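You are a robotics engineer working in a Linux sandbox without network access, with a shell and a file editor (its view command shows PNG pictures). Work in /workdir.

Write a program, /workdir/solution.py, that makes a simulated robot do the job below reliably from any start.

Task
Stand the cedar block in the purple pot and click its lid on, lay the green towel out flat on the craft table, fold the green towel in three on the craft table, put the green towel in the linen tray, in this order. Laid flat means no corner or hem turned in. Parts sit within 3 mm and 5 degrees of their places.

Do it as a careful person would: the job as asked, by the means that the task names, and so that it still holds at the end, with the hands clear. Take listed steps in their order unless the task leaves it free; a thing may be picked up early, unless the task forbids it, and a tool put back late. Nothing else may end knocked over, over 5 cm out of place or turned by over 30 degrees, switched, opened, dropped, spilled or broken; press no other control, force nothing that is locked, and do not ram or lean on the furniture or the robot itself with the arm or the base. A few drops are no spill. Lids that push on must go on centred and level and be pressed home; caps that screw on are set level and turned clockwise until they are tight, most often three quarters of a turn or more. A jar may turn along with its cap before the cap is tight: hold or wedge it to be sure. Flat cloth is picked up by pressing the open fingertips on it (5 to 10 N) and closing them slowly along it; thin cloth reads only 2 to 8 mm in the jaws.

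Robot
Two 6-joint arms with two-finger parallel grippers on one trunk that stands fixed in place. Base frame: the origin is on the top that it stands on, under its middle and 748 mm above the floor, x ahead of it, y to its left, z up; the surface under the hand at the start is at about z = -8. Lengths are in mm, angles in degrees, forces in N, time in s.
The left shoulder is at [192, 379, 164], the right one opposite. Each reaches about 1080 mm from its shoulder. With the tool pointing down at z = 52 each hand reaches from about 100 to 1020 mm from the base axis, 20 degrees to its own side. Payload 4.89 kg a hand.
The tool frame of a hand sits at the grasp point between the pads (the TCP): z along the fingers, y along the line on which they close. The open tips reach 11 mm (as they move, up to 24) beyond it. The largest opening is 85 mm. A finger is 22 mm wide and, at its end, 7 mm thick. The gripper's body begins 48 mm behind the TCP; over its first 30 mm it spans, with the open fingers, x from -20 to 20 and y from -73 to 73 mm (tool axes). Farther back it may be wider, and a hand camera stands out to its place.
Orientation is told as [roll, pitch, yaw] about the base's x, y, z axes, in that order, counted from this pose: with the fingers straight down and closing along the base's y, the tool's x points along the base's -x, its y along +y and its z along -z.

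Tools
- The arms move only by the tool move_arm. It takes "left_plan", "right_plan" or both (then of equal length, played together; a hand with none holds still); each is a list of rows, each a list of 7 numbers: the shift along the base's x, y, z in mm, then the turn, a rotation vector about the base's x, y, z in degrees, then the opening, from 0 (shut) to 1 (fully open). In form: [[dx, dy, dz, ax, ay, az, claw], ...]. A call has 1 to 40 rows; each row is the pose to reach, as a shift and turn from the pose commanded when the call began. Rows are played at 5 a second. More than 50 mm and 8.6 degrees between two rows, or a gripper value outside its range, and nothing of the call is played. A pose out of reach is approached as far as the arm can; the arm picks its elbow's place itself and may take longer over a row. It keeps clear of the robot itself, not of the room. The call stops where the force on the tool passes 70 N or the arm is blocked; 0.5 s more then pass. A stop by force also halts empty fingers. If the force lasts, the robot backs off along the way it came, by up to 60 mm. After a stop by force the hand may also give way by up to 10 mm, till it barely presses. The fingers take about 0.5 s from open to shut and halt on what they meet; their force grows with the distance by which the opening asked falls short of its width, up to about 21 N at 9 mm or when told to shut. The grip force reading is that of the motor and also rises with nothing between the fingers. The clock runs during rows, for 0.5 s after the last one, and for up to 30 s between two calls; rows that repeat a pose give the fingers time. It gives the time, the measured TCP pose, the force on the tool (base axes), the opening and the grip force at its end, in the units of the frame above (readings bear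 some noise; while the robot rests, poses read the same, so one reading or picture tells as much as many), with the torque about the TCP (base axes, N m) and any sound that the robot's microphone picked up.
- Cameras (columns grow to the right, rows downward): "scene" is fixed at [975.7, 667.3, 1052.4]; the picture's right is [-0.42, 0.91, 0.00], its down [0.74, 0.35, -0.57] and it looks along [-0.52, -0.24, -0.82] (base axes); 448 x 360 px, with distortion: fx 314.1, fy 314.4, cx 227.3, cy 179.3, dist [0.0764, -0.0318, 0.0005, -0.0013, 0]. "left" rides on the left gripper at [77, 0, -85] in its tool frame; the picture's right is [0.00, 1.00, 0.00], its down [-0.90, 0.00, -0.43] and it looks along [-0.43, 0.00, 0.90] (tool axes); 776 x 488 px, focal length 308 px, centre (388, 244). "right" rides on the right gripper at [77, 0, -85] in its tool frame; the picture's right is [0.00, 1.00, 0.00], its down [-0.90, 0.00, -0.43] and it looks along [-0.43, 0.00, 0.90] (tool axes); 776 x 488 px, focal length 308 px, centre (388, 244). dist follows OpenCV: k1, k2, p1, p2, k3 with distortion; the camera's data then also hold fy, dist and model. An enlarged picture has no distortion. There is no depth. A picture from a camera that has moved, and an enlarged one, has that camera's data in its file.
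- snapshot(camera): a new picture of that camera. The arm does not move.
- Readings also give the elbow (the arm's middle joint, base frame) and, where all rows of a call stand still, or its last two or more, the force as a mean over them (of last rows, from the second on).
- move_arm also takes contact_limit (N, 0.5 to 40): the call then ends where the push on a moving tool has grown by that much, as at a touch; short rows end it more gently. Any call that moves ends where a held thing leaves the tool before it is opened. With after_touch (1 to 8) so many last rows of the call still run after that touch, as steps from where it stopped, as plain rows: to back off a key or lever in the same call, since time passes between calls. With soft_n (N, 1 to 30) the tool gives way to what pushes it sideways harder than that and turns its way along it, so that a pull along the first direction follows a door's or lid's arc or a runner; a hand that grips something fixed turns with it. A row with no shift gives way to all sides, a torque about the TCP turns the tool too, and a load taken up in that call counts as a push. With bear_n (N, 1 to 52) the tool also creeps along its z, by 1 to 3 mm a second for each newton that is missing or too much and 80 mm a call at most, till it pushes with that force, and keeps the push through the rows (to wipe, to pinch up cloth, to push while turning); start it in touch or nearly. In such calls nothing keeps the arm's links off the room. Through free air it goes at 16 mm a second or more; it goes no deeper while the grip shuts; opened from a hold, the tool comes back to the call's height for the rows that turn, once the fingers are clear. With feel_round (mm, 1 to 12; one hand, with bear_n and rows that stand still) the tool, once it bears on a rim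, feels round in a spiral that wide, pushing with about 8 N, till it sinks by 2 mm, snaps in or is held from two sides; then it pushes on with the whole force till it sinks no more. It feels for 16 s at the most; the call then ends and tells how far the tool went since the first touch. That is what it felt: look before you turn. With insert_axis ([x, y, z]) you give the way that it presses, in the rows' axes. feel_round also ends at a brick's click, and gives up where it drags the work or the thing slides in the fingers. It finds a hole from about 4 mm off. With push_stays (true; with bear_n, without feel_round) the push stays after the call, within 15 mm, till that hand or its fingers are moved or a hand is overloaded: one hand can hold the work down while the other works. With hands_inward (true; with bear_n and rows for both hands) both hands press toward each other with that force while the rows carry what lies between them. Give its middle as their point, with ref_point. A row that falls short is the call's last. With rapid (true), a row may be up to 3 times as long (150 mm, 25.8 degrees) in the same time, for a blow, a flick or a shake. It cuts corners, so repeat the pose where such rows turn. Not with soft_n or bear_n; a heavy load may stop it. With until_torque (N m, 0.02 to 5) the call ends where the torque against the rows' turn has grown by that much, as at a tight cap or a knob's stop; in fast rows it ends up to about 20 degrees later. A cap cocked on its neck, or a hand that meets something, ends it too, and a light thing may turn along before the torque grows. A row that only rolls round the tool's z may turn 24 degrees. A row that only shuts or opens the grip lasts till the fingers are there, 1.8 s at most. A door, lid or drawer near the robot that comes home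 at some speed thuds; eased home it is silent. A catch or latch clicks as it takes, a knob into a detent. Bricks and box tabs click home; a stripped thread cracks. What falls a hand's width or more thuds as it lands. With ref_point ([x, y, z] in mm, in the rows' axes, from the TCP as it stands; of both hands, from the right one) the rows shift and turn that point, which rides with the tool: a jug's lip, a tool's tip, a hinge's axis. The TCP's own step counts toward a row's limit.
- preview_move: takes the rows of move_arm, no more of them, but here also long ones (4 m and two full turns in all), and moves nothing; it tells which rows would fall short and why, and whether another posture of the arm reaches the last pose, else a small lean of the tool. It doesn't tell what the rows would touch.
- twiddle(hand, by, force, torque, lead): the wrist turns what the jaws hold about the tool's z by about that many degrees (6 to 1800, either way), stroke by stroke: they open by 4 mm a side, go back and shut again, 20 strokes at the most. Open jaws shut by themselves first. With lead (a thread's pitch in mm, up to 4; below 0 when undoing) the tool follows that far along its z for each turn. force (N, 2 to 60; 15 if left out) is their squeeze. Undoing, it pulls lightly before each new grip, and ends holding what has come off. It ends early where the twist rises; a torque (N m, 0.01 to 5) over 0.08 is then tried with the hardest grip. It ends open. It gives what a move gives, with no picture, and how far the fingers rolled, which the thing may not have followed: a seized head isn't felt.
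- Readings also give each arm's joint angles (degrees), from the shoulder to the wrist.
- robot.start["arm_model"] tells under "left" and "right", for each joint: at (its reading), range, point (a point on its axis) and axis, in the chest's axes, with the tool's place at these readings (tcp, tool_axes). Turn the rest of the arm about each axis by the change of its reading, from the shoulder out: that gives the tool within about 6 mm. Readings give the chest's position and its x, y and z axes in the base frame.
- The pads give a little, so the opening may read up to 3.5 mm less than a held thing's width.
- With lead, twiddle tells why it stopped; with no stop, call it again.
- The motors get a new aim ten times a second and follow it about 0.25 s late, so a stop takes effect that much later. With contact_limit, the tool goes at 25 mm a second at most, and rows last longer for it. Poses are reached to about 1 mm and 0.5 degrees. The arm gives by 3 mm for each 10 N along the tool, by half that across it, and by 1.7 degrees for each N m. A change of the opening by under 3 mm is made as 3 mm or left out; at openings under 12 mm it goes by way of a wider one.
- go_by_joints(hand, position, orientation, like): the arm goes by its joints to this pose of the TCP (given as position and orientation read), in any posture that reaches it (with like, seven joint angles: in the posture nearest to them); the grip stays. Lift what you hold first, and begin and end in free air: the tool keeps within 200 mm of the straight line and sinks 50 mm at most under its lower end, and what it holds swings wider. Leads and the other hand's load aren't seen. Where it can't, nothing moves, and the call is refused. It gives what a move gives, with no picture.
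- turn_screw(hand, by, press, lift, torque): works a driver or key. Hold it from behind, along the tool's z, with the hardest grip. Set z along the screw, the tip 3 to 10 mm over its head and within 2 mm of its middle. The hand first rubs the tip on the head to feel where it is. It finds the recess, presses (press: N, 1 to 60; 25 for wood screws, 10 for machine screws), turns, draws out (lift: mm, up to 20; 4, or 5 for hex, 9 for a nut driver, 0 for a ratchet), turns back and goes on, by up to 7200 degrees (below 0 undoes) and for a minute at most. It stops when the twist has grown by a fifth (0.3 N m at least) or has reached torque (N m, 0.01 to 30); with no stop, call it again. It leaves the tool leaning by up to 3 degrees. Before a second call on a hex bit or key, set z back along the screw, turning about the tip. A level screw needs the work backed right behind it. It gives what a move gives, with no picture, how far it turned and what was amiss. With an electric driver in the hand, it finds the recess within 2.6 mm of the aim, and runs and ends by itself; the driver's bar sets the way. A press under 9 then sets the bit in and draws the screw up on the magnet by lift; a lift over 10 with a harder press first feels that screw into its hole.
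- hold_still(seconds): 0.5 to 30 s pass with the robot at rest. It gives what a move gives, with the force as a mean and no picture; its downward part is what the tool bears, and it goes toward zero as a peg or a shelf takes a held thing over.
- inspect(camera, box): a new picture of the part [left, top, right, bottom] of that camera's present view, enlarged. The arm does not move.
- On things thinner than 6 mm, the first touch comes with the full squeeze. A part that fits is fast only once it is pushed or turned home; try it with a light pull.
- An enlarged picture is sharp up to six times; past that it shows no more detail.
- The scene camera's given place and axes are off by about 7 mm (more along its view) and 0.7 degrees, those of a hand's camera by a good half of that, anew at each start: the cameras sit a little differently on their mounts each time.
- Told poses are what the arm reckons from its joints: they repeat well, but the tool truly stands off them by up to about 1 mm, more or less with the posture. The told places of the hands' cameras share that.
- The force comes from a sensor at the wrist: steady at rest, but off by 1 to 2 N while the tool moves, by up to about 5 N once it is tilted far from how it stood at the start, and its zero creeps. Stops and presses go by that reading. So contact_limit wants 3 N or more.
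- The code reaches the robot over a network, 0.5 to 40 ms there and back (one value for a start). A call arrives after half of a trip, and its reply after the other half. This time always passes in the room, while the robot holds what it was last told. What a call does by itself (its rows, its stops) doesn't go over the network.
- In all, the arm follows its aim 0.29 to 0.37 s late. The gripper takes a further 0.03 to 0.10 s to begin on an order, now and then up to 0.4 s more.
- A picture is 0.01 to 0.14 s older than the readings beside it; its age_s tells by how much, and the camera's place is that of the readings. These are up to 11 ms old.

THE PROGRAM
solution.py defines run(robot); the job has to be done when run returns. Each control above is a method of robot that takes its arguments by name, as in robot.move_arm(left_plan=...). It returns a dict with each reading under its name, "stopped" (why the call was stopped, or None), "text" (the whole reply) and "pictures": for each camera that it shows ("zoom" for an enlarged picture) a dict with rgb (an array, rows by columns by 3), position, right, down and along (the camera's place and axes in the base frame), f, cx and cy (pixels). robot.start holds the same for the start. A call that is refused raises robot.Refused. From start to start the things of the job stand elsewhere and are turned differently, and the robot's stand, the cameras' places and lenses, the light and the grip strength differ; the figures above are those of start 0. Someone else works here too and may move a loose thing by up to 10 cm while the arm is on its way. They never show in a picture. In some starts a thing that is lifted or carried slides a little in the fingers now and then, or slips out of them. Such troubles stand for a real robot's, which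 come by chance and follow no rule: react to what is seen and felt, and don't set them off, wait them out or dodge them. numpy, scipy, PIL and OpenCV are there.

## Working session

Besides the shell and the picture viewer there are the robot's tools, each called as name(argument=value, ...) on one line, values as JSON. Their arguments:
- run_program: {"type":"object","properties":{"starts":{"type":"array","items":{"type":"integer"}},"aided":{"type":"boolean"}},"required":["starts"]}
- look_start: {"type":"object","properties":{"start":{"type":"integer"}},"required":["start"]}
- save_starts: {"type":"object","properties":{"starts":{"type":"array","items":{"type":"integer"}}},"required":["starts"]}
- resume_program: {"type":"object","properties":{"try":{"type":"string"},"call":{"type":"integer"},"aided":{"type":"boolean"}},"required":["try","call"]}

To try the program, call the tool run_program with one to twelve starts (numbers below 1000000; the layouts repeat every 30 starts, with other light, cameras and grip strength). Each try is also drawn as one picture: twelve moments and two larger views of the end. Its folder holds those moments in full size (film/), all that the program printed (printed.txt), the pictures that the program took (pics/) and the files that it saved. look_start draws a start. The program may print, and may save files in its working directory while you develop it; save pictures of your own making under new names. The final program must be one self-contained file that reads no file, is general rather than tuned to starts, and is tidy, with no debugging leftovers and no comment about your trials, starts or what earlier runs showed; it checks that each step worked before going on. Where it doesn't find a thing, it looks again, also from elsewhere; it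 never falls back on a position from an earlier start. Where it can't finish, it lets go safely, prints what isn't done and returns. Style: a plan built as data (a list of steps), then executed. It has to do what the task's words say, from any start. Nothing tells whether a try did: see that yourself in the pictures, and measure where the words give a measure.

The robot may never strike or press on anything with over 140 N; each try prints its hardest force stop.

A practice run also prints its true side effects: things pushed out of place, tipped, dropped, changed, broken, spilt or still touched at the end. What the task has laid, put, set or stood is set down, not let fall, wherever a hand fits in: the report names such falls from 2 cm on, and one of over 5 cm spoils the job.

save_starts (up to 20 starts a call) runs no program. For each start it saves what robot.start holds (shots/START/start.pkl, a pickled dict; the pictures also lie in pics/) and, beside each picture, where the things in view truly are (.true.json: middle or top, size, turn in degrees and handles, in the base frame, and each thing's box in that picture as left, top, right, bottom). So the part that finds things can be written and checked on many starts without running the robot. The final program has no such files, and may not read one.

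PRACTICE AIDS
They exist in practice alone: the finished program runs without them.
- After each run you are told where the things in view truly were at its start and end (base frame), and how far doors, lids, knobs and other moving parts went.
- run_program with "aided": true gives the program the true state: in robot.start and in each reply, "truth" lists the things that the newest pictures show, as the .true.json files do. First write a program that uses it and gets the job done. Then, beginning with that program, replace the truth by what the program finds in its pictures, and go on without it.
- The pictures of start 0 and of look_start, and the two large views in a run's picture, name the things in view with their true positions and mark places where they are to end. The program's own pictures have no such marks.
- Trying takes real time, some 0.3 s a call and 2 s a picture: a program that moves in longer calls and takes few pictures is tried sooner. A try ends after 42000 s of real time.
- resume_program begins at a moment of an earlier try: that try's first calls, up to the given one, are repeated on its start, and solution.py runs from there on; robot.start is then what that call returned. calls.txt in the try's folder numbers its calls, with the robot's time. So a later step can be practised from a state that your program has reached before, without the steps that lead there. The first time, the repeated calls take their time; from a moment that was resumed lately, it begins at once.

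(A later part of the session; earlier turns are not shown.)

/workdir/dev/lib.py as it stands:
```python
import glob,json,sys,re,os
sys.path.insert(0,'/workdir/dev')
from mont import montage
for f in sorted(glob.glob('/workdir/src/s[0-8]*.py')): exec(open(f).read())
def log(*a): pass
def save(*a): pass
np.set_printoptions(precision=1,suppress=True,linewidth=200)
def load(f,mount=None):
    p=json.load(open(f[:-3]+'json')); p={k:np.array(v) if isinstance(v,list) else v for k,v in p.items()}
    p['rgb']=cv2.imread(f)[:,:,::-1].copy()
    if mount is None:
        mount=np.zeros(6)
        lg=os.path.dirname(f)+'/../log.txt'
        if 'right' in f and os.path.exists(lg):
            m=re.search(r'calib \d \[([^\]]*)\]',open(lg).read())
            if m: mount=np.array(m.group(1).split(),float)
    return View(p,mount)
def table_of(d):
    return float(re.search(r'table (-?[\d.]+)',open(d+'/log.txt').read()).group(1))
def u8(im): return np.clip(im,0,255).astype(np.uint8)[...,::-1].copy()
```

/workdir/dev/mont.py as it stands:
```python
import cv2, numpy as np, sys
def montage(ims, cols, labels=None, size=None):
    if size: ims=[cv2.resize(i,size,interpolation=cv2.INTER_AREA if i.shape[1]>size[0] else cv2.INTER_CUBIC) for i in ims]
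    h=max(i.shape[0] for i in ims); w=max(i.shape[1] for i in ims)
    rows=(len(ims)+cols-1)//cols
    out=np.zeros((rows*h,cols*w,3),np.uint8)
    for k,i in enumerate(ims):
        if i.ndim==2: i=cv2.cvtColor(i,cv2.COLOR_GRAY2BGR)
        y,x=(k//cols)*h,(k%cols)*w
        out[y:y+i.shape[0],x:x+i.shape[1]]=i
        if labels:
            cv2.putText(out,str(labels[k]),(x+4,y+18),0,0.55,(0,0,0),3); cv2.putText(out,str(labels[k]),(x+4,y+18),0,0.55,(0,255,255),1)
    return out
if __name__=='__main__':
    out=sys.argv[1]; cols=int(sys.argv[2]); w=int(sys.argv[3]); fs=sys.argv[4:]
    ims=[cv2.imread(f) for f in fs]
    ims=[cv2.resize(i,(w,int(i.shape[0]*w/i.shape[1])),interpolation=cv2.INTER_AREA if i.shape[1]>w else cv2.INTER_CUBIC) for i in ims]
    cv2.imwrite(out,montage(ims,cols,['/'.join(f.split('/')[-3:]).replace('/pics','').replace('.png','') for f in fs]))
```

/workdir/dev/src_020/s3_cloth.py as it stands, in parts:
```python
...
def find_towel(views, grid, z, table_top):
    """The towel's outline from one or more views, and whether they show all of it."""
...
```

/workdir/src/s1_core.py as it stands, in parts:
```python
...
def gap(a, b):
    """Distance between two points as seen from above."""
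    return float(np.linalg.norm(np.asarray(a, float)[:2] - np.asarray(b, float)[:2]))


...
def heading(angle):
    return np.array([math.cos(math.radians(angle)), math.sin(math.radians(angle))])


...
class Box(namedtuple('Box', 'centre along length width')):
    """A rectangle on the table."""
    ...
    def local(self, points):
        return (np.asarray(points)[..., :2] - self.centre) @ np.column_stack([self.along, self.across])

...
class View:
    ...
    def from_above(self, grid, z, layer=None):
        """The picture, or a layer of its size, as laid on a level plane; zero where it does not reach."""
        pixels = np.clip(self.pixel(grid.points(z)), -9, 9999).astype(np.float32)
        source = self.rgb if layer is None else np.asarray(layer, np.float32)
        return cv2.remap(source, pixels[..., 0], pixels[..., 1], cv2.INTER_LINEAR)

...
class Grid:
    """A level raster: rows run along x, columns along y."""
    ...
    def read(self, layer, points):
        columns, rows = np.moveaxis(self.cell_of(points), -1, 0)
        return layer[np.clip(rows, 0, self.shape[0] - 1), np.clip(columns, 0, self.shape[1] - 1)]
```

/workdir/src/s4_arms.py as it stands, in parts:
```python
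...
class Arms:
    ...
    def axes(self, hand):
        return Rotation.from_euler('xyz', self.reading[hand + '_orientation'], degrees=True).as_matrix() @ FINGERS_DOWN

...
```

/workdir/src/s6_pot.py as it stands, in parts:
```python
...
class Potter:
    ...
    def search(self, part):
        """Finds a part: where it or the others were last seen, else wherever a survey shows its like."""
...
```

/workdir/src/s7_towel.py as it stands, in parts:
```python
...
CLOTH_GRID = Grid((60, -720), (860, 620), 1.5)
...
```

run_program(starts=[162,163,164,165,166,167,168,169], aided=true)

```text
start 162: the program ran to its end; ended at 684 s after 315 calls; force stops 0; side effects: none; picture: runs/028_start162/film.png
truly, at the start (base frame, mm): moth guard pot middle [288.0, 187.0, 12.0], turned -93.0 degrees; cedar block middle [278.0, 294.0, 14.0], turned -146.0 degrees; vented lid middle [289.0, 110.0, 10.0], turned -89.0 degrees; green towel middle [376.0, -52.0, 16.0], its own corners [[303.0, -75.0, -4.0], [330.0, -153.0, -4.0], [424.0, -187.0, 10.0], [538.0, 73.0, 8.0]], 33% lying open; craft table top [337.0, -125.0, -7.0], turned -95.0 degrees; linen top [369.0, -495.0, -1.0], turned -106.0 degrees; linen tray middle [369.0, -495.0, 10.0], turned -106.0 degrees; small yellow t-shirt middle [663.0, 286.0, 24.0], its own corners (two of the hem, then the upper outer ends) [[584.0, 289.0, -6.0], [657.0, 291.0, -6.0], [703.0, 184.0, -6.0], [616.0, 368.0, -6.0]], the middle of its top edge [745.0, 256.0, -2.0], 21% lying open; little grey board middle [288.0, 195.0, -2.0], turned -89.0 degrees; bead organiser red lid middle [867.0, 287.0, 38.0], turned to -0.0 degrees (shut 0.0, open 110.0); bead organiser orange lid middle [907.0, 283.0, 38.0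], turned to -0.0 degrees (shut 0.0, open 110.0)
truly, at the end (base frame, mm): green towel middle [484.0, -40.0, 2.0], its own corners [[629.0, -100.0, -4.0], [765.0, -24.0, -1.0], [337.0, -195.0, -5.0], [230.0, -64.0, 28.0]], 62% lying open; craft table top [337.0, -125.0, -7.0], turned -95.0 degrees; linen top [369.0, -495.0, -1.0], turned -106.0 degrees; small yellow t-shirt middle [663.0, 286.0, 24.0], its own corners (two of the hem, then the upper outer ends) [[584.0, 289.0, -6.0], [657.0, 291.0, -6.0], [703.0, 184.0, -6.0], [616.0, 368.0, -6.0]], the middle of its top edge [745.0, 256.0, -2.0], 21% lying open; bead organiser red lid middle [867.0, 287.0, 38.0], turned to -0.0 degrees (shut 0.0, open 110.0); bead organiser orange lid middle [907.0, 283.0, 38.0], turned to -0.0 degrees (shut 0.0, open 110.0); bead organiser yellow lid middle [946.0, 279.0, 38.0], turned to -0.0 degrees (shut 0.0, open 110.0); bead organiser middle [966.0, 279.0, 25.0], turned -5.0 degrees; bead organiser green lid middle [986.0, 276.0, 38.0], turned to -0.0 degrees (shut 0.0, open 110.0); bead organiser blue lid middle [1025.0, 272.0, 38.0], turned to -0.0 degrees (shut 0.0, open 110.0); linen tray middle [369.0, -495.0, 10.0], turned -106.0 degrees
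truly, parts that move: bead organiser red lid turns from 0 (shut) to 110 (open) degrees: -0 at the start, -0 to -0 on the way, -0 at the end; bead organiser orange lid turns from 0 (shut) to 110 (open) degrees: -0 at the start, -0 to -0 on the way, -0 at the end; bead organiser yellow lid turns from 0 (shut) to 110 (open) degrees: -0 at the start, -0 to -0 on the way, -0 at the end; bead organiser green lid turns from 0 (shut) to 110 (open) degrees: -0 at the start, -0 to -0 on the way, -0 at the end; bead organiser blue lid turns from 0 (shut) to 110 (open) degrees: -0 at the start, -0 to -0 on the way, -0 at the end
put it in the linen tray: the towel does not lie neatly in the tray
lay the towel out flat: a pose was out of reach
lay the towel out flat: the corner next to the held one was not found
Not done: lay the towel out flat; fold its far third over; fold its near third over; put it in the linen tray

start 163: the program ran to its end; ended at 708 s after 359 calls; force stops 0; side effects: none; picture: runs/028_start163/film.png
truly, at the start (base frame, mm): moth guard pot middle [226.0, 311.0, 18.0], turned -88.0 degrees; cedar block middle [203.0, 401.0, 20.0], turned 40.0 degrees; vented lid middle [228.0, 226.0, 16.0], turned -88.0 degrees; green towel middle [398.0, 38.0, 20.0], its own corners [[333.0, -2.0, 2.0], [380.0, -70.0, 2.0], [502.0, -74.0, 27.0], [510.0, 210.0, 14.0]], 33% lying open; linen top [501.0, -331.0, 5.0], turned -93.0 degrees; small yellow t-shirt middle [569.0, 461.0, 30.0], its own corners (two of the hem, then the upper outer ends) [[490.0, 450.0, 0.0], [562.0, 464.0, 0.0], [625.0, 366.0, 0.0], [508.0, 533.0, 0.0]], the middle of its top edge [654.0, 445.0, 4.0], 21% lying open; linen tray middle [501.0, -331.0,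 16.0], turned -93.0 degrees; bead organiser red lid middle [770.0, 495.0, 44.0], turned to -0.0 degrees (shut 0.0, open 110.0); bead organiser orange lid middle [809.0, 499.0, 44.0], turned to -0.0 degrees (shut 0.0, open 110.0); little grey board middle [226.0, 311.0, 4.0], turned -88.0 degrees; white sock roll middle [626.0, 371.0, -107.0], turned 161.0 degrees; pink sock roll middle [632.0, 286.0, -107.0], turned 114.0 degrees; bead organiser yellow lid middle [849.0, 502.0, 44.0], turned to -0.0 degrees (shut 0.0, open 110.0)
truly, at the end (base frame, mm): moth guard pot middle [225.0, 313.0, 18.0], turned -88.0 degrees; vented lid middle [225.0, 313.0, 35.0], turned -94.0 degrees; green towel middle [500.0, -343.0, 14.0], its own corners [[366.0, -427.0, 15.0], [631.0, -395.0, 14.0], [652.0, -260.0, 15.0], [359.0, -281.0, 31.0]], 35% lying open; craft table top [316.0, 0.0, -1.0], turned -86.0 degrees; linen top [501.0, -331.0, 5.0], turned -93.0 degrees; small yellow t-shirt middle [569.0, 461.0, 30.0], its own corners (two of the hem, then the upper outer ends) [[490.0, 450.0, 0.0], [562.0, 464.0, 0.0], [625.0, 366.0, 0.0], [508.0, 533.0, 0.0]], the middle of its top edge [654.0, 445.0, 4.0], 21% lying open; linen tray middle [501.0, -331.0, 16.0], turned -93.0 degrees
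truly, parts that move: bead organiser red lid turns from 0 (shut) to 110 (open) degrees: -0 at the start, -0 to -0 on the way, -0 at the end; bead organiser orange lid turns from 0 (shut) to 110 (open) degrees: -0 at the start, -0 to -0 on the way, -0 at the end; bead organiser yellow lid turns from 0 (shut) to 110 (open) degrees: -0 at the start, -0 to -0 on the way, -0 at the end
put it in the linen tray: the towel does not lie neatly in the tray
put it in the linen tray: the towel does not lie neatly in the tray
Not done: lay the towel out flat; fold its far third over; fold its near third over; put it in the linen tray

start 164: the program ran to its end; ended at 480 s after 245 calls; force stops 0; side effects: none; picture: runs/028_start164/film.png
truly, at the start (base frame, mm): moth guard pot middle [291.0, 324.0, 15.0], turned -94.0 degrees; cedar block middle [312.0, 386.0, 17.0], turned 178.0 degrees; vented lid middle [285.0, 240.0, 14.0], turned -94.0 degrees; green towel middle [360.0, 59.0, 18.0], its own corners [[290.0, 24.0, -1.0], [331.0, -48.0, -1.0], [358.0, -31.0, 15.0], [499.0, 203.0, 11.0]], 28% lying open; linen top [395.0, -367.0, 2.0], turned -107.0 degrees; small yellow t-shirt middle [635.0, 412.0, 28.0], its own corners (two of the hem, then the upper outer ends) [[556.0, 412.0, -2.0], [629.0, 416.0, -2.0], [678.0, 310.0, -3.0], [586.0, 492.0, -3.0]], the middle of its top edge [717.0, 383.0, 1.0], 21% lying open; bead organiser red lid middle [839.0, 417.0, 42.0], turned to -0.0 degrees (shut 0.0, open 110.0); bead organiser orange lid middle [879.0, 415.0, 42.0], turned to -0.0 degrees (shut 0.0, open 110.0); bead organiser yellow lid middle [918.0, 412.0, 42.0], turned to -0.0 degrees (shut 0.0, open 110.0); linen tray middle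 [395.0, -367.0, 14.0], turned -107.0 degrees; bead organiser middle [938.0, 413.0, 28.0], turned -4.0 degrees; bead organiser green lid middle [958.0, 409.0, 42.0], turned to -0.0 degrees (shut 0.0, open 110.0); knitted square middle [941.0, 576.0, 19.0], its own corners [[847.0, 487.0, 20.0], [1025.0, 482.0, 19.0], [1031.0, 659.0, 19.0], [854.0, 664.0, 19.0]], 100% lying open; bead organiser blue lid middle [997.0, 407.0, 42.0], turned to -0.0 degrees (shut 0.0, open 110.0)
truly, at the end (base frame, mm): moth guard pot middle [292.0, 325.0, 15.0], turned -94.0 degrees; vented lid middle [292.0, 325.0, 33.0], turned -93.0 degrees; green towel middle [630.0, 2.0, 13.0], its own corners [[631.0, 114.0, 9.0], [536.0, 25.0, -1.0], [565.0, -111.0, 3.0], [636.0, 26.0, 21.0]], 24% lying open; craft table top [319.0, -8.0, -4.0], turned -94.0 degrees; linen top [395.0, -367.0, 2.0], turned -107.0 degrees; small yellow t-shirt middle [635.0, 412.0, 28.0], its own corners (two of the hem, then the upper outer ends) [[556.0, 412.0, -2.0], [629.0, 416.0, -2.0], [678.0, 310.0, -3.0], [586.0, 492.0, -3.0]], the middle of its top edge [717.0, 383.0, 1.0], 21% lying open; linen tray middle [395.0, -367.0, 14.0], turned -107.0 degrees; bead organiser red lid middle [839.0, 417.0, 42.0], turned to -0.0 degrees (shut 0.0, open 110.0); bead organiser orange lid middle [879.0, 415.0, 42.0], turned to -0.0 degrees (shut 0.0, open 110.0); little grey board middle [291.0, 325.0, 2.0], turned -94.0 degrees; bead organiser yellow lid middle [918.0, 412.0, 42.0], turned to -0.0 degrees (shut 0.0, open 110.0)
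truly, parts that move: bead organiser red lid turns from 0 (shut) to 110 (open) degrees: -0 at the start, -0 to -0 on the way, -0 at the end; bead organiser orange lid turns from 0 (shut) to 110 (open) degrees: -0 at the start, -0 to -0 on the way, -0 at the end; bead organiser yellow lid turns from 0 (shut) to 110 (open) degrees: -0 at the start, -0 to -0 on the way, -0 at the end; bead organiser green lid turns from 0 (shut) to 110 (open) degrees: -0 at the start, -0 to -0 on the way, -0 at the end; bead organiser blue lid turns from 0 (shut) to 110 (open) degrees: -0 at the start, -0 to -0 on the way, -0 at the end; bead organiser purple lid turns from 0 (shut) to 110 (open) degrees: -0 at the start, -0 to -0 on the way, -0 at the end
put it in the linen tray: the towel does not lie neatly in the tray
lay the towel out flat: a pose was out of reach
lay the towel out flat: the fingers did not catch the towel
Not done: lay the towel out flat; fold its far third over; fold its near third over; put it in the linen tray

start 165: the program ran to its end; ended at 756 s after 357 calls; force stops 0; side effects: none; picture: runs/028_start165/film.png
truly, at the start (base frame, mm): moth guard pot middle [277.0, 295.0, 13.0], turned -174.0 degrees; cedar block middle [282.0, 363.0, 15.0], turned -90.0 degrees; vented lid middle [281.0, 198.0, 12.0], turned -90.0 degrees; green towel middle [406.0, 35.0, 15.0], its own corners [[354.0, -20.0, -3.0], [419.0, -78.0, -3.0], [447.0, -25.0, -1.0], [470.0, 234.0, 8.0]], 31% lying open; linen top [535.0, -358.0, 0.0], turned -84.0 degrees; small yellow t-shirt middle [602.0, 432.0, 26.0], its own corners (two of the hem, then the upper outer ends) [[524.0, 422.0, -4.0], [595.0, 435.0, -4.0], [659.0, 338.0, -5.0], [541.0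, 505.0, -5.0]], the middle of its top edge [687.0, 416.0, -1.0], 21% lying open; linen tray middle [535.0, -358.0, 12.0], turned -84.0 degrees; little grey board middle [281.0, 283.0, 0.0], turned -90.0 degrees; bead organiser red lid middle [803.0, 467.0, 40.0], turned to -0.0 degrees (shut 0.0, open 110.0)
truly, at the end (base frame, mm): moth guard pot middle [277.0, 296.0, 13.0], turned -174.0 degrees; vented lid middle [277.0, 296.0, 31.0], turned -91.0 degrees; green towel middle [524.0, -355.0, 9.0], its own corners [[380.0, -438.0, 8.0], [669.0, -399.0, 19.0], [654.0, -263.0, 17.0], [367.0, -325.0, 25.0]], 37% lying open; craft table top [350.0, -29.0, -6.0], turned -85.0 degrees; linen top [535.0, -360.0, 0.0], turned -84.0 degrees; small yellow t-shirt middle [602.0, 432.0, 26.0], its own corners (two of the hem, then the upper outer ends) [[524.0, 422.0, -4.0], [595.0, 435.0, -4.0], [659.0, 338.0, -5.0], [541.0, 505.0, -5.0]], the middle of its top edge [687.0, 416.0, -1.0], 21% lying open; linen tray middle [535.0, -360.0, 12.0], turned -84.0 degrees; little grey board middle [281.0, 283.0, 0.0], turned -90.0 degrees
truly, parts that move: bead organiser red lid turns from 0 (shut) to 110 (open) degrees: -0 at the start, -0 to -0 on the way, -0 at the end; bead organiser orange lid turns from 0 (shut) to 110 (open) degrees: -0 at the start, -0 to -0 on the way, -0 at the end; bead organiser yellow lid turns from 0 (shut) to 110 (open) degrees: -0 at the start, -0 to -0 on the way, -0 at the end
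put it in the linen tray: the towel does not lie neatly in the tray
lay the towel out flat: the towel's tip was not seen
All steps are done.

start 166: the program ran to its end; ended at 777 s after 339 calls; force stops 0; side effects: none; picture: runs/028_start166/film.png
truly, at the start (base frame, mm): moth guard pot middle [273.0, 333.0, 13.0], turned -99.0 degrees; cedar block middle [286.0, 411.0, 15.0], turned -99.0 degrees; vented lid middle [260.0, 249.0, 12.0], turned -99.0 degrees; green towel middle [416.0, 45.0, 17.0], its own corners [[347.0, 15.0, -3.0], [378.0, -60.0, -3.0], [470.0, -84.0, 16.0], [566.0, 178.0, 12.0]], 32% lying open; linen top [383.0, -319.0, 0.0], turned -96.0 degrees; small yellow t-shirt middle [641.0, 443.0, 26.0], its own corners (two of the hem, then the upper outer ends) [[562.0, 439.0, -4.0], [634.0, 447.0, -4.0], [690.0, 344.0, -5.0], [587.0, 520.0, -5.0]], the middle of its top edge [725.0, 420.0, -1.0], 21% lying open; bead organiser red lid middle [844.0, 460.0, 40.0], turned to -0.0 degrees (shut 0.0, open 110.0); bead organiser orange lid middle [884.0, 460.0, 40.0], turned to -0.0 degrees (shut 0.0, open 110.0); bead organiser yellow lid middle [924.0, 460.0, 40.0], turned to -0.0 degrees (shut 0.0, open 110.0); little grey board middle [273.0, 333.0, 0.0], turned -99.0 degrees; linen tray middle [383.0, -319.0, 12.0], turned -96.0 degrees
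truly, at the end (base frame, mm): moth guard pot middle [274.0, 334.0, 13.0], turned -99.0 degrees; vented lid middle [274.0, 334.0, 31.0], turned -99.0 degrees; green towel middle [387.0, -320.0, 10.0], its own corners [[233.0, -373.0, 9.0], [525.0, -398.0, 12.0], [541.0, -271.0, 21.0], [248.0, -239.0, 25.0]], 35% lying open; craft table top [350.0, 6.0, -6.0], turned -90.0 degrees; linen top [383.0, -319.0, 0.0], turned -96.0 degrees; small yellow t-shirt middle [641.0, 443.0, 26.0], its own corners (two of the hem, then the upper outer ends) [[562.0, 439.0, -4.0], [634.0, 447.0, -4.0], [690.0, 344.0, -5.0], [587.0, 520.0, -5.0]], the middle of its top edge [725.0, 420.0, -1.0], 21% lying open; linen tray middle [383.0, -319.0, 12.0], turned -96.0 degrees
truly, parts that move: bead organiser red lid turns from 0 (shut) to 110 (open) degrees: -0 at the start, -0 to -0 on the way, -0 at the end; bead organiser orange lid turns from 0 (shut) to 110 (open) degrees: -0 at the start, -0 to -0 on the way, -0 at the end; bead organiser yellow lid turns from 0 (shut) to 110 (open) degrees: -0 at the start, -0 to -0 on the way, -0 at the end; bead organiser green lid turns from 0 (shut) to 110 (open) degrees: -0 at the start, -0 to -0 on the way, -0 at the end; bead organiser blue lid turns from 0 (shut) to 110 (open) degrees: -0 at the start, -0 to -0 on the way, -0 at the end
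put it in the linen tray: the towel does not lie neatly in the tray
lay the towel out flat: the towel's tip was not seen
All steps are done.

start 167: the program ran to its end; ended at 364 s after 209 calls; force stops 0; side effects: none; picture: runs/028_start167/film.png
truly, at the start (base frame, mm): moth guard pot middle [277.0, 421.0, 18.0], turned -100.0 degrees; cedar block middle [291.0, 500.0, 20.0], turned -100.0 degrees; vented lid middle [249.0, 338.0, 16.0], turned 37.0 degrees; green towel middle [353.0, 148.0, 22.0], its own corners [[281.0, 125.0, 2.0], [306.0, 47.0, 2.0], [335.0, 64.0, 33.0], [515.0, 271.0, 18.0]], 28% lying open; craft table top [337.0, 100.0, -1.0], turned -93.0 degrees; linen top [346.0, -267.0, 5.0], turned -85.0 degrees; linen tray middle [346.0, -267.0, 16.0], turned -85.0 degrees
truly, at the end (base frame, mm): moth guard pot middle [277.0, 422.0, 18.0], turned -100.0 degrees; vented lid middle [277.0, 422.0, 35.0], turned 37.0 degrees; green towel middle [346.0, -255.0, 15.0], its own corners [[209.0, -167.0, 39.0], [500.0, -191.0, 29.0], [485.0, -328.0, 17.0], [191.0, -306.0, 13.0]], 34% lying open; craft table top [337.0, 100.0, -1.0], turned -93.0 degrees; linen top [346.0, -267.0, 5.0], turned -85.0 degrees; linen tray middle [346.0, -267.0, 16.0], turned -85.0 degrees
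truly, parts that move: bead organiser red lid turns from 0 (shut) to 110 (open) degrees: -0 at the start, -0 to -0 on the way, -0 at the end; bead organiser orange lid turns from 0 (shut) to 110 (open) degrees: -0 at the start, -0 to -0 on the way, -0 at the end; bead organiser yellow lid turns from 0 (shut) to 110 (open) degrees: -0 at the start, -0 to -0 on the way, -0 at the end
put it in the linen tray: the towel does not lie neatly in the tray
lay the towel out flat: a pose was out of reach
lay the towel out flat: the corner is not where it was
Not done: lay the towel out flat; fold its far third over; fold its near third over; put it in the linen tray

start 168: the program ran to its end; ended at 768 s after 345 calls; force stops 0; side effects: none; picture: runs/028_start168/film.png
truly, at the start (base frame, mm): moth guard pot middle [259.0, 295.0, 16.0], turned -90.0 degrees; cedar block middle [282.0, 358.0, 18.0], turned 20.0 degrees; vented lid middle [259.0, 210.0, 15.0], turned -90.0 degrees; green towel middle [277.0, -1.0, 19.0], its own corners [[207.0, -35.0, 0.0], [244.0, -107.0, 0.0], [362.0, -126.0, 24.0], [411.0, 153.0, 8.0]], 34% lying open; craft table top [311.0, -35.0, -3.0], turned -90.0 degrees; linen top [379.0, -396.0, 3.0], turned -81.0 degrees; small yellow t-shirt middle [596.0, 407.0, 29.0], its own corners (two of the hem, then the upper outer ends) [[517.0, 402.0, -1.0], [589.0, 410.0, -1.0], [646.0, 308.0, -2.0], [541.0, 483.0, -2.0]], the middle of its top edge [680.0, 385.0, 2.0], 21% lying open; bead organiser red lid middle [799.0, 427.0, 43.0], turned to -0.0 degrees (shut 0.0, open 110.0); bead organiser orange lid middle [838.0, 427.0, 43.0], turned to -0.0 degrees (shut 0.0, open 110.0); bead organiser yellow lid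 middle [878.0, 427.0, 43.0], turned to -0.0 degrees (shut 0.0, open 110.0); white sock roll middle [647.0, 313.0, -109.0], turned 157.0 degrees; bead organiser middle [898.0, 429.0, 29.0], turned 0.0 degrees; bead organiser green lid middle [918.0, 428.0, 43.0], turned to -0.0 degrees (shut 0.0, open 110.0); pink sock roll middle [647.0, 228.0, -109.0], turned 110.0 degrees; bead organiser blue lid middle [958.0, 428.0, 43.0], turned to -0.0 degrees (shut 0.0, open 110.0); blue sock roll middle [648.0, 143.0, -109.0], turned 63.0 degrees
truly, at the end (base frame, mm): moth guard pot middle [258.0, 297.0, 16.0], turned -90.0 degrees; vented lid middle [258.0, 297.0, 34.0], turned -90.0 degrees; green towel middle [379.0, -410.0, 13.0], its own corners [[245.0, -505.0, 12.0], [536.0, -447.0, 16.0], [519.0, -315.0, 18.0], [228.0, -356.0, 13.0]], 34% lying open; craft table top [311.0, -35.0, -3.0], turned -90.0 degrees; linen top [379.0, -396.0, 3.0], turned -81.0 degrees; small yellow t-shirt middle [596.0, 407.0, 29.0], its own corners (two of the hem, then the upper outer ends) [[517.0, 402.0, -1.0], [589.0, 410.0, -1.0], [646.0, 308.0, -2.0], [541.0, 483.0, -2.0]], the middle of its top edge [680.0, 385.0, 2.0], 21% lying open; linen tray middle [379.0, -396.0, 15.0], turned -81.0 degrees; little grey board middle [259.0, 295.0, 3.0], turned -90.0 degrees
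truly, parts that move: bead organiser red lid turns from 0 (shut) to 110 (open) degrees: -0 at the start, -0 to -0 on the way, -0 at the end; bead organiser orange lid turns from 0 (shut) to 110 (open) degrees: -0 at the start, -0 to -0 on the way, -0 at the end; bead organiser yellow lid turns from 0 (shut) to 110 (open) degrees: -0 at the start, -0 to -0 on the way, -0 at the end; bead organiser green lid turns from 0 (shut) to 110 (open) degrees: -0 at the start, -0 to -0 on the way, -0 at the end; bead organiser blue lid turns from 0 (shut) to 110 (open) degrees: -0 at the start, -0 to -0 on the way, -0 at the end
put it in the linen tray: the towel does not lie neatly in the tray
lay the towel out flat: the towel's tip was not seen
while letting go: what was held slipped from the fingers
put it in the linen tray: the towel does not lie neatly in the tray
Not done: lay the towel out flat; fold its far third over; fold its near third over; put it in the linen tray

start 169: the program ran to its end; ended at 708 s after 318 calls; force stops 0; side effects: none; picture: runs/028_start169/film.png
truly, at the start (base frame, mm): moth guard pot middle [308.0, 259.0, 11.0], turned 174.0 degrees; cedar block middle [325.0, 321.0, 13.0], turned -106.0 degrees; vented lid middle [279.0, 163.0, 9.0], turned -106.0 degrees; green towel middle [388.0, -51.0, 14.0], its own corners [[314.0, -70.0, -5.0], [334.0, -148.0, -5.0], [442.0, -196.0, 12.0], [550.0, 68.0, 8.0]], 34% lying open; linen top [354.0, -458.0, -2.0], turned -86.0 degrees; small yellow t-shirt middle [670.0, 308.0, 23.0], its own corners (two of the hem, then the upper outer ends) [[591.0, 313.0, -7.0], [664.0, 312.0, -7.0], [707.0, 204.0, -7.0], [625.0, 391.0, -7.0]], the middle of its top edge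 [751.0, 275.0, -3.0], 21% lying open; little grey board middle [302.0, 244.0, -3.0], turned -106.0 degrees; bead organiser red lid middle [874.0, 302.0, 37.0], turned to -0.0 degrees (shut 0.0, open 110.0); bead organiser orange lid middle [914.0, 297.0, 37.0], turned to -0.0 degrees (shut 0.0, open 110.0)
truly, at the end (base frame, mm): moth guard pot middle [308.0, 259.0, 11.0], turned 174.0 degrees; vented lid middle [308.0, 259.0, 28.0], turned -106.0 degrees; green towel middle [361.0, -471.0, 8.0], its own corners [[224.0, -562.0, 6.0], [515.0, -510.0, 10.0], [499.0, -372.0, 14.0], [212.0, -409.0, 1.0]], 35% lying open; craft table top [331.0, -94.0, -8.0], turned -97.0 degrees; linen top [354.0, -458.0, -2.0], turned -86.0 degrees; linen tray middle [354.0, -458.0, 9.0], turned -86.0 degrees; small yellow t-shirt middle [670.0, 308.0, 23.0], its own corners (two of the hem, then the upper outer ends) [[591.0, 313.0, -7.0], [664.0, 312.0, -7.0], [707.0, 204.0, -7.0], [625.0, 391.0, -7.0]], the middle of its top edge [751.0, 275.0, -3.0], 21% lying open; little grey board middle [302.0, 244.0, -3.0], turned -106.0 degrees
truly, parts that move: bead organiser red lid turns from 0 (shut) to 110 (open) degrees: -0 at the start, -0 to -0 on the way, -0 at the end; bead organiser orange lid turns from 0 (shut) to 110 (open) degrees: -0 at the start, -0 to -0 on the way, -0 at the end; bead organiser yellow lid turns from 0 (shut) to 110 (open) degrees: -0 at the start, -0 to -0 on the way, -0 at the end; bead organiser green lid turns from 0 (shut) to 110 (open) degrees: -0 at the start, -0 to -0 on the way, -0 at the end; bead organiser blue lid turns from 0 (shut) to 110 (open) degrees: -0 at the start, -0 to -0 on the way, -0 at the end
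put it in the linen tray: the towel does not lie neatly in the tray
lay the towel out flat: the towel's tip was not seen
All steps are done.
```

```bash
cd /workdir; sh dev/sum.sh 028; cat dev/tv.py
```

```text
== 162 [ 418. -120.], [1. 0.]
   |LAY [0.33] p6.4 p6.4 s572 p2.9 s260 [0.99] f14 p4.1/6.1 [1.00] f6 |F1 p5.5/4.3 [0.69] f9 |F2 p6.1/6.4 [0.36] f9 |STOW p10.7 [0.36] f39 
   !#192 put it in the linen tray the towel does not lie neatly in the tray
   |LAY [0.36] p8.7 p6.4 
   R#227 left  row 2 (row 2: the arm would meet the other arm; short by 11.0 mm and 1.0 degrees) 
   !#227 lay the towel out flat a pose was out of reach
   |LAY [0.18] p8.7 
   R#261 left  row 26 (row 26: the arm would meet the other arm; short by 4.0 mm and 0.0 degrees) p6.1 s266 s271 p10.7 s440 s457 s464 p5.5 s534 
   !#311 lay the towel out flat the corner next to the held one was not found
  
== 163 [418. 0.], [1. 0.]
   putback |LAY [0.33] p5.5/6.8 [0.97] f22 p6.5/6.1 [1.00] f5 |F1 p4.4/4.8 [0.68] f12 |F2 p4.4/6.1 [0.36] f11 |STOW p15.2 [0.33] f44 
   !#209 put it in the linen tray the towel does not lie neatly in the tray
   |LAY [0.33] p10.1 p7.2 s253 s260 p6.5 s376 s389 s397 p4.8 s573 p2.9 s225 s229 [0.95] f39 p6.1/6.8 [1.00] f9 |F1 p6.8/6.1 [0.68] f11 |F2 p6.5/4.4 [0.36] f13 |STOW p7.6 [0.35] f34 
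   !#358 put it in the linen tray the towel does not lie neatly in the tray
  
== 164 [418. 10.], [1. 0.]
   |LAY [0.28] p3.6 p4.0 s572 p3.6 s261 [1.00] f9 |F1 p4.0/5.2 [0.68] f12 |F2 p4.0/4.4 [0.36] f13 |STOW p8.0 [0.34] f46 
   !#180 put it in the linen tray the towel does not lie neatly in the tray
   |LAY [0.34] p8.8 p4.0 
   R#217 right  row 2 (row 2: the arm would meet the other arm; short by 3.0 mm and 0.0 degrees) 
   !#217 lay the towel out flat a pose was out of reach
   |LAY [0.24] p0.0 
   !#241 lay the towel out flat the fingers did not catch the towel
  
== 165 [442. -30.], [1. 0.1]
   putback putback |LAY [0.31] p4.9/15.1 [0.58] p5.1 p4.9 s572 p4.9 s269 [1.00] f7 |F1 p5.9/4.9 [0.68] f12 |F2 p5.9/6.8 [0.36] f14 |STOW p8.4 [0.34] f47 
   !#236 put it in the linen tray the towel does not lie neatly in the tray
   |LAY [0.34] p16.5 
   !#268 lay the towel out flat the towel's tip was not seen
   |LAY [0.26] p2.7 p9.2 s572 p4.3 s242 [0.98] f13 |F1 p8.4/8.9 [0.68] f5 |F2 p6.8/4.3 [0.35] f16 |STOW p8.1 [0.37] f20
== 166 [434. 20.], [1. 0.]
   |LAY [0.32] p4.4 p4.4 s572 p3.9 s265 [0.99] f8 |F1 p4.8/4.4 [0.68] f11 |F2 p3.9/3.9 [0.36] f11 |STOW p12.9 [0.35] f37 
   !#179 put it in the linen tray the towel does not lie neatly in the tray
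   |LAY [0.35] p8.5 
   !#211 lay the towel out flat the towel's tip was not seen
   |LAY [0.23] p6.0 p7.6 s424 s429 p2.8 s410 s415 p6.0 s534 p2.8 s247 [1.00] f8 p3.9/3.9 [1.00] f6 |F1 p4.4/3.7 [0.68] f14 |F2 p4.4/3.9 [0.36] f11 |STOW p14.5 [0.35] f25
== 167 [426. 90.], [1. 0.]
   |LAY [0.28] p5.0 p4.3 s573 p3.6 s263 [0.99] f8 |F1 p3.3/4.0 [0.68] f14 |F2 p4.3/4.3 [0.34] f21 |STOW p7.6 [0.34] f21 
   !#178 put it in the linen tray the towel does not lie neatly in the tray
   |LAY [0.34] 
   R#188 left  row 22 (row 22: the arm would meet the other arm; short by 32.0 mm and 2.0 degrees) 
   !#188 lay the towel out flat a pose was out of reach
   |LAY [0.34] 
   !#208 lay the towel out flat the corner is not where it was
  
== 168 [418. -40.], [1. 0.]
   |LAY [0.34] p2.8 p3.8 s568 p3.1 s257 [0.99] f11 |F1 p4.5/3.8 [0.65] f17 |F2 p3.8/3.8 [0.35] f15 |STOW p6.6 [0.34] f36 
   !#176 put it in the linen tray the towel does not lie neatly in the tray
   |LAY [0.34] p8.4 
   !#210 lay the towel out flat the towel's tip was not seen
   
   !#215 in recover what was held slipped from the fingers
   |LAY [0.22] p4.9 p4.5 s429 s441 s447 p2.8 s556 p3.1 s249 [0.96] f38 p4.5/7.7 [0.97] f34 p4.5/3.8 [1.00] f5 |F1 p4.9/4.5 [0.66] f19 |F2 p3.5/3.8 [0.34] f21 |STOW p8.8 [0.34] f35 
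   !#344 put it in the linen tray the towel does not lie neatly in the tray
  
== 169 [426. -90.], [1. 0.]
   |LAY [0.34] p4.0 p4.4 s570 p3.1 s260 [1.00] f7 |F1 p4.0/5.7 [0.69] f9 |F2 p5.2/4.4 [0.35] f14 |STOW p8.0 [0.33] f36 
   !#166 put it in the linen tray the towel does not lie neatly in the tray
   |LAY [0.33] p16.4 
   !#201 lay the towel out flat the towel's tip was not seen
   |LAY [0.20] p6.7 p4.4 s412 s424 s432 p3.6 s565 p4.0 s241 [0.99] f13 p4.0/4.4 [1.00] f5 |F1 p4.0/4.4 [0.69] f8 |F2 p2.7/4.4 [0.35] f17 |STOW p7.6 [0.35] f26
# usage: tv.py 'runs/018_*' [minarea maxarea]: top views of every towel overview
exec(open('dev/lib.py').read())
ims=[];lab=[]
lo,hi=(float(sys.argv[2]),float(sys.argv[3])) if len(sys.argv)>3 else (0,2)
for d in sorted(sum((glob.glob(p) for p in sys.argv[1].split()),[])):
    z=table_of(d); last=None
    for f in sorted(glob.glob(d+'/pics/*right.png'))[8:]:
        v=load(f)
        if v.origin[2]<370 or abs(v.axes[0,0])<0.6: continue
        o,whole=find_towel([v],CLOTH_GRID,z+5,Box(np.array([380,-50]),heading(0),720,1200))
        if o is None or not lo<o.area/150000<hi: continue
        g=Grid(o.box.centre-(280,190),o.box.centre+(280,190),1.5)
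        im=u8(v.from_above(g,z+5))
        if last is not None and gap(last.centre,o.centre)<6 and abs(last.area-o.area)<3000 and int(f[-13:-10])-n<8: ims.pop(); lab.pop()
        last=o; n=int(f[-13:-10])
        ims.append(im); lab.append(d.split('start')[1]+'/'+f[-13:-10])
print(len(ims))
cv2.imwrite('view/a.png',montage(ims,min(len(ims),7),lab))
```

```bash
cd /workdir && cat dev/lib.py | head -30; grep -h -B2 -A1 "stowed" runs/028_*/log.txt | grep -E "flaw|stowed" | cut -c1-150 | head -30; cat > dev/sv.py <<'EOF'
# usage: sv.py 'runs/028_*': top views of stowed towels
exec(open('dev/lib.py').read())
import re
ims=[];lab=[]
for d in sorted(sum((glob.glob(p) for p in sys.argv[1].split()),[])):
    try: z=table_of(d)
    except Exception: z=-5
    lines=open(d+'/log.txt').read()
    m=re.findall(r' tray \(\[ *(\S+) +(\S+) *\]',lines)
    if not m: continue
    c=np.array(m[-1],float)
    last=-99
    for f in sorted(glob.glob(d+'/pics/*right.png')):
        v=load(f)
        if v.origin[2]<370 or abs(v.axes[0,0])<0.6: continue
        o,whole=find_towel([v],CLOTH_GRID,z+20,Box(np.array([380,-50]),heading(0),720,1300))
        if o is None or gap(o.centre,c)>50: continue
        g=Grid(c-(200,150),c+(200,150),1.0)
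        n=int(f[-13:-10])
        if n-last>20: ims.append(u8(v.from_above(g,z+20))); lab.append(d.split('/')[1].replace('start','')+'/'+f[-13:-10])
        last=n
print(len(ims))
cv2.imwrite('view/a.png',montage(ims,min(len(ims),6),lab))
EOF
python3 dev/sv.py 'runs/028_*'
```

```text
import glob,json,sys,re,os
sys.path.insert(0,'/workdir/dev')
from mont import montage
for f in sorted(glob.glob('/workdir/src/s[0-8]*.py')): exec(open(f).read())
def log(*a): pass
def save(*a): pass
np.set_printoptions(precision=1,suppress=True,linewidth=200)
def load(f,mount=None):
    p=json.load(open(f[:-3]+'json')); p={k:np.array(v) if isinstance(v,list) else v for k,v in p.items()}
    p['rgb']=cv2.imread(f)[:,:,::-1].copy()
    if mount is None:
        mount=np.zeros(6)
        lg=os.path.dirname(f)+'/../log.txt'
        if 'right' in f and os.path.exists(lg):
            m=re.search(r'calib \d \[([^\]]*)\]',open(lg).read())
            if m: mount=np.array(m.group(1).split(),float)
    return View(p,mount)
def table_of(d):
    return float(re.search(r'table (-?[\d.]+)',open(d+'/log.txt').read()).group(1))
def u8(im): return np.clip(im,0,255).astype(np.uint8)[...,::-1].copy()
#192 t386 w1007 stowed [[ 140.6  -74.1]
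#209 t332 w744 stowed [[ 139.2  -71.2]
#358 t708 w2241 stowed [[ 156.3  -62.6]
#180 t340 w874 stowed [[ 141.4  -73.5]
#236 t454 w1086 stowed [[ 143.9  -70.8]
#357 t756 w2165 stowed [[ 144.4  -66. ]
#179 t349 w877 stowed [[ 140.5  -75.4]
#339 t777 w2429 stowed [[ 151.4  -69.7]
#178 t317 w835 stowed [[ 136.2  -87.1]
#176 t340 w916 stowed [[ 144.6  -73.3]
#344 t768 w2551 stowed [[ 150.1  -81.4]
#166 t321 w857 stowed [[ 143.4  -68.5]
#318 t708 w2332 stowed [[ 160.1  -74.7]
13
```

View /workdir/view/a.png

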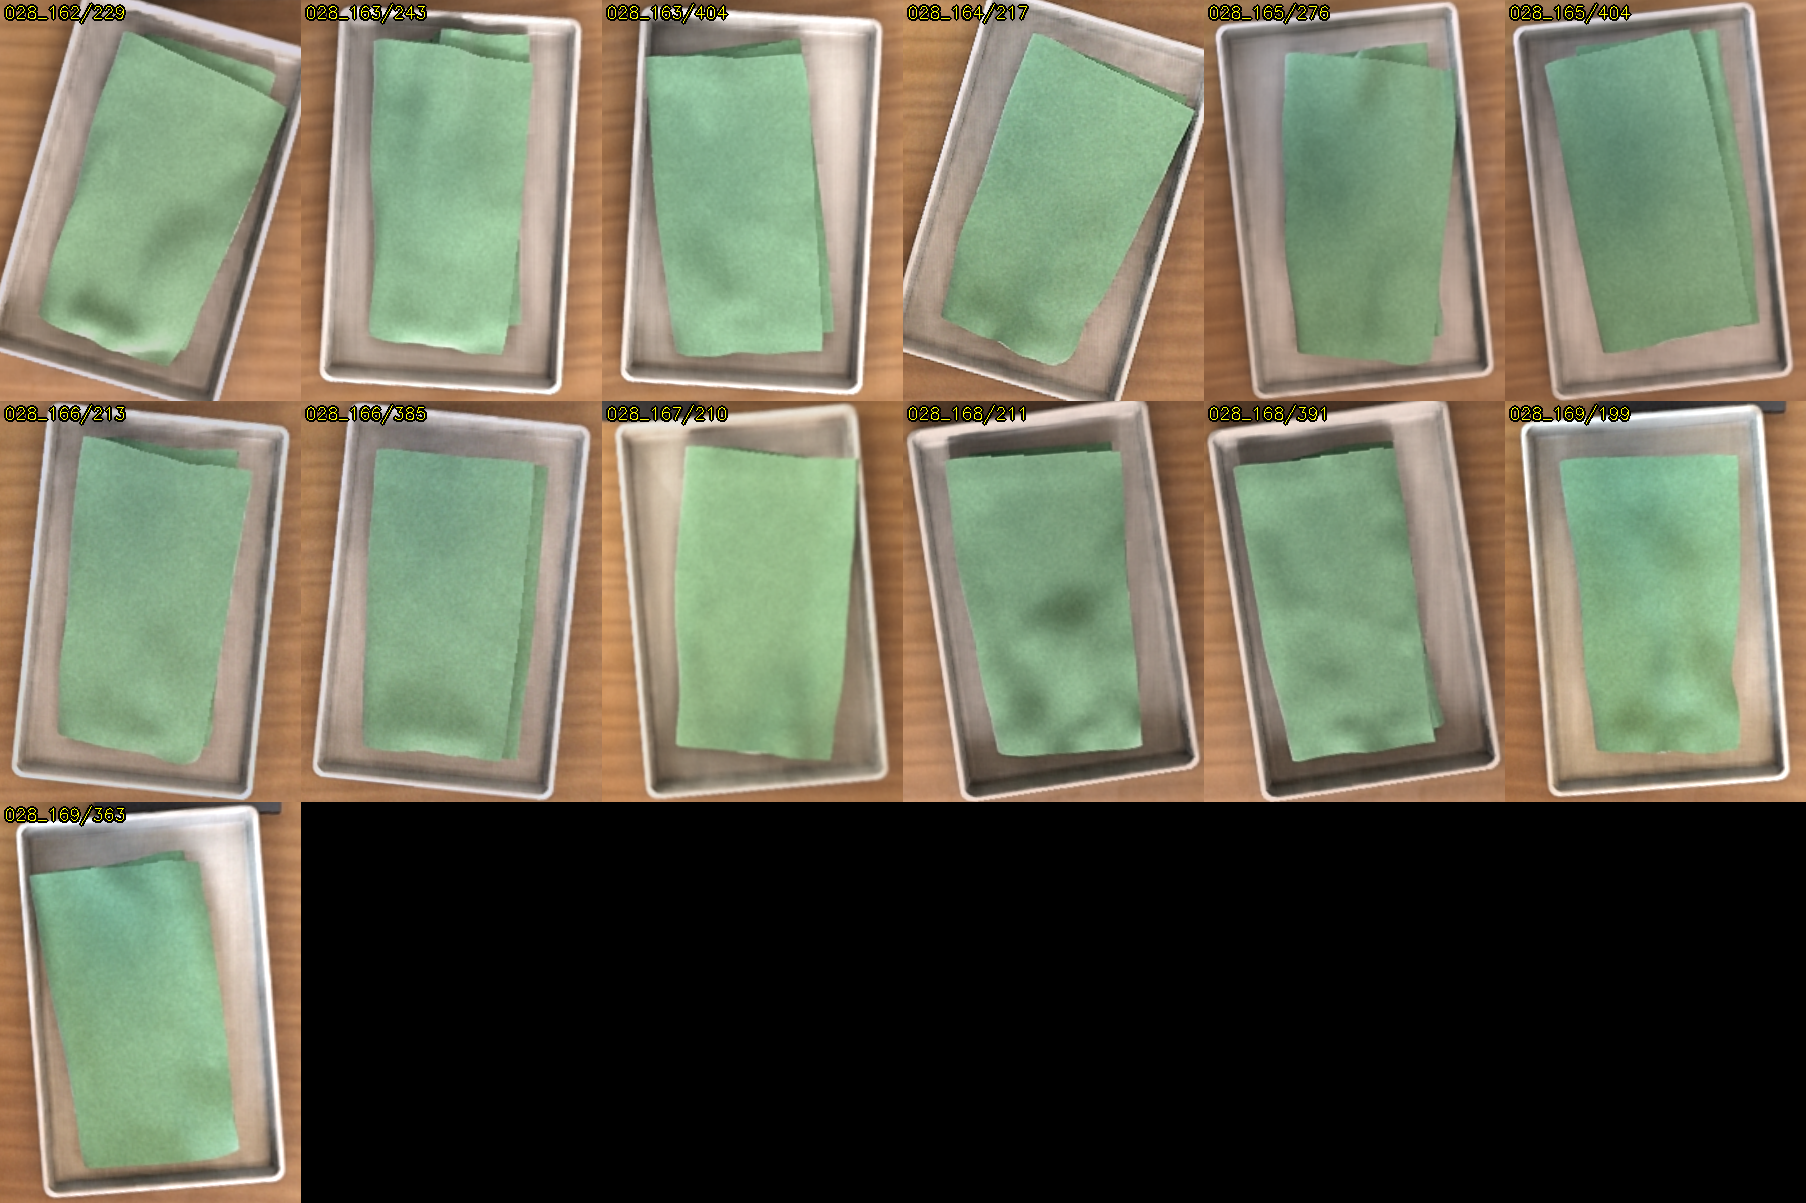

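```bash
cd /workdir && for s in 162 164 165 167 168; do grep -A7 -m1 "STEP put it" runs/028_start$s/log.txt | grep -v outline | cut -c1-170;  grep -B4 -m1 "STEP put it" runs/028_start$s/log.txt | grep " T "; done; ls runs/028_start164/pics | grep scene | tr '\n' ' '; ls runs/028_start167/pics | grep scene | tr '\n' ' '
```

```text
#178 t347 w842 STEP put it in the linen tray
#181 t350 w846 tray ([ 368.8 -494.6], [ 1.  -0.3], 366.00, 236.00)
#184 t360 w872 pinch {right: (10.70, [ 422.3 -228.6   -0. ])}
#187 t374 w951    T ((214, -340, 77), (241, -406, 316), (218, -480, 315), (157, -480, 35)) 0.08 337.00
#192 t386 w1007    T ((277, -358, 6), (539, -478, 2), (485, -583, 7), (201, -500, 6)) 0.36 27.00
#192 t386 w1007 stowed [[ 140.6  -74.1]
 [ 153.6   61.1]
#178 t347 w842    T ((496, 27, 19), (490, -267, 16), (354, -262, 14), (351, 27, 7)) 0.36 21.00
#166 t303 w712 STEP put it in the linen tray
#169 t306 w716 tray ([ 394.5 -369. ], [ 1.  -0.3], 366.00, 236.00)
#172 t315 w743 pinch {right: (8.00, [415.5 -94.5   3.9])}
#175 t328 w821    T ((202, -216, 74), (262, -277, 336), (242, -354, 319), (196, -343, 43)) 0.09 342.00
#180 t340 w874    T ((307, -227, 21), (558, -362, 12), (513, -462, 11), (240, -364, 11)) 0.34 38.00
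#180 t340 w874 stowed [[ 141.4  -73.5]
 [ 151.5   54.8]
#166 t303 w712    T ((482, 165, 19), (484, -129, 18), (345, -128, 15), (344, 158, 19)) 0.36 28.00
#222 t416 w938 STEP put it in the linen tray
#225 t418 w941 tray ([ 533.7 -356.7], [1.  0.1], 366.00, 236.00)
#228 t428 w965 pinch {right: (8.40, [ 447.5 -134.9    0.9])}
#231 t442 w1031    T ((314, -285, 77), (392, -335, 322), (389, -393, 318), (337, -409, 45)) 0.09 336.00
#236 t454 w1086    T ((405, -261, 21), (694, -284, 13), (685, -398, 9), (390, -414, 18)) 0.34 36.00
#236 t454 w1086 stowed [[ 143.9  -70.8]
 [ 165.1   55.3]
#222 t416 w938    T ((495, 127, 20), (517, -169, 15), (377, -178, 3), (375, 111, 21)) 0.36 27.00
#164 t279 w676 STEP put it in the linen tray
#167 t282 w679 tray ([ 347.2 -268. ], [1.  0.1], 366.00, 236.00)
#170 t292 w714 pinch {right: (7.60, [426.9 -18.5  11.1])}
#173 t305 w785    T ((76, -217, 79), (198, -236, 308), (199, -334, 321), (161, -307, 40)) 0.08 344.00
#178 t317 w835    T ((209, -167, 39), (500, -191, 29), (485, -328, 17), (191, -306, 13)) 0.34 42.00
#178 t317 w835 stowed [[ 136.2  -87.1]
 [ 164.4   63.5]
#164 t279 w676    T ((492, 247, 20), (500, -48, 24), (363, -51, 23), (342, 237, 8)) 0.34 30.00
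#162 t301 w754 STEP put it in the linen tray
#165 t304 w757 tray ([ 378.7 -397.7], [1.  0.2], 366.00, 236.00)
#168 t314 w784 pinch {right: (6.60, [ 406.4 -143.4    6.4])}
#171 t328 w859    T ((142, -379, 62), (230, -370, 328), (234, -469, 321), (169, -470, 44)) 0.08 347.00
#176 t340 w916    T ((233, -330, 24), (522, -309, 23), (526, -440, 12), (233, -481, 12)) 0.34 31.00
#176 t340 w916 stowed [[ 144.6  -73.3]
 [ 154.4   64.9]
#162 t301 w754    T ((468, 116, 23), (475, -177, 20), (339, -178, 18), (332, 110, 14)) 0.35 27.00
000_scene.json 000_scene.png 169_scene.json 169_scene.png 212_scene.json 212_scene.png 218_scene.json 218_scene.png 259_scene.json 259_scene.png 285_scene.json 285_scene.png 000_scene.json 000_scene.png 162_scene.json 162_scene.png 205_scene.json 205_scene.png 211_scene.json 211_scene.png 222_scene.json 222_scene.png 243_scene.json 243_scene.png 
```

```bash
cd /workdir && cat > dev/st.py <<'EOF'
exec(open('dev/lib.py').read())
for d in sorted(sum((glob.glob(p) for p in sys.argv[1].split()),[])):
    L=open(d+'/log.txt').read().split('\n'); T=None
    for i,l in enumerate(L):
        if ' T ((' in l: T=np.array(eval(re.search(r'T (\(\(.*\)\))',l).group(1)))
        m=re.search(r'w\d+ tray \(\[ *(\S+) +(\S+) *\]',l)
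        if m:
            Ts=[np.array(eval(re.search(r'T (\(\(.*\)\))',x).group(1))) for x in L[i:i+8] if ' T ((' in x]
            if len(Ts)<2: continue
            ang={'162':-16,'163':-3,'164':-17,'165':6,'166':-6,'167':5,'168':9,'169':4}[d[-3:]]
            b=Box(np.array(m.groups(),float),heading(ang),1,1)
            p=re.search(r'\((\S+), \[ *(\S+) +(\S+)',L[i+1]).groups()
            o=np.argsort(b.local(Ts[1])[:,0]); tail=o[:2][np.argsort(b.local(Ts[1][o[:2]])[:,1])]; head=o[2:][np.argsort(b.local(Ts[1][o[2:]])[:,1])]
            print(d[5:8],d[-3:],p[0],'off %.0f'%(float(p[1])-(0.9*T[head,0].mean()+0.1*T[tail,0].mean())),'hang tail',np.c_[b.local(Ts[0][tail])+(185,0),Ts[0][tail,2]].astype(int).tolist(),'head',(b.local(Ts[0][head])+(185,0)).astype(int).tolist(),'| laid tail',b.local(Ts[1][tail]).astype(int).tolist(),'head',b.local(Ts[1][head]).astype(int).tolist())
EOF
python3 dev/st.py 'runs/028_*'
```

```text
028 162 10.70 off 0 hang tail [[-22, -44, 35], [-6, 105, 77]] head [[36, -27], [37, 49]] | laid tail [[-159, -51], [-125, 106]] head [[136, -52], [159, 62]]
028 163 15.20 off 4 hang tail [[-11, -36, 31], [8, 59, 71]] head [[47, -25], [32, 55]] | laid tail [[-168, -27], [-140, 72]] head [[123, -9], [152, 57]]
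028 163 7.60 off -3 hang tail [[-67, -53, 71], [-49, 19, 66]] head [[36, -34], [20, 75]] | laid tail [[-130, -105], [-145, 39]] head [[132, -59], [146, 75]]
028 164 8.00 off 1 hang tail [[-12, -33, 43], [-43, 90, 74]] head [[34, -30], [31, 49]] | laid tail [[-149, -40], [-125, 110]] head [[140, -54], [154, 54]]
028 165 8.40 off 2 hang tail [[-16, -31, 45], [-26, 94, 77]] head [[37, -20], [46, 36]] | laid tail [[-148, -41], [-117, 108]] head [[146, -56], [167, 55]]Traceback (most recent call last):
  File "/workdir/dev/st.py", line 12, in <module>
    p=re.search(r'\((\S+), \[ *(\S+) +(\S+)',L[i+1]).groups()
      ^^^^^^^^^^^^^^^^^^^^^^^^^^^^^^^^^^^^^^^^^^^^^^^^^^^^^
AttributeError: 'NoneType' object has no attribute 'groups'
```

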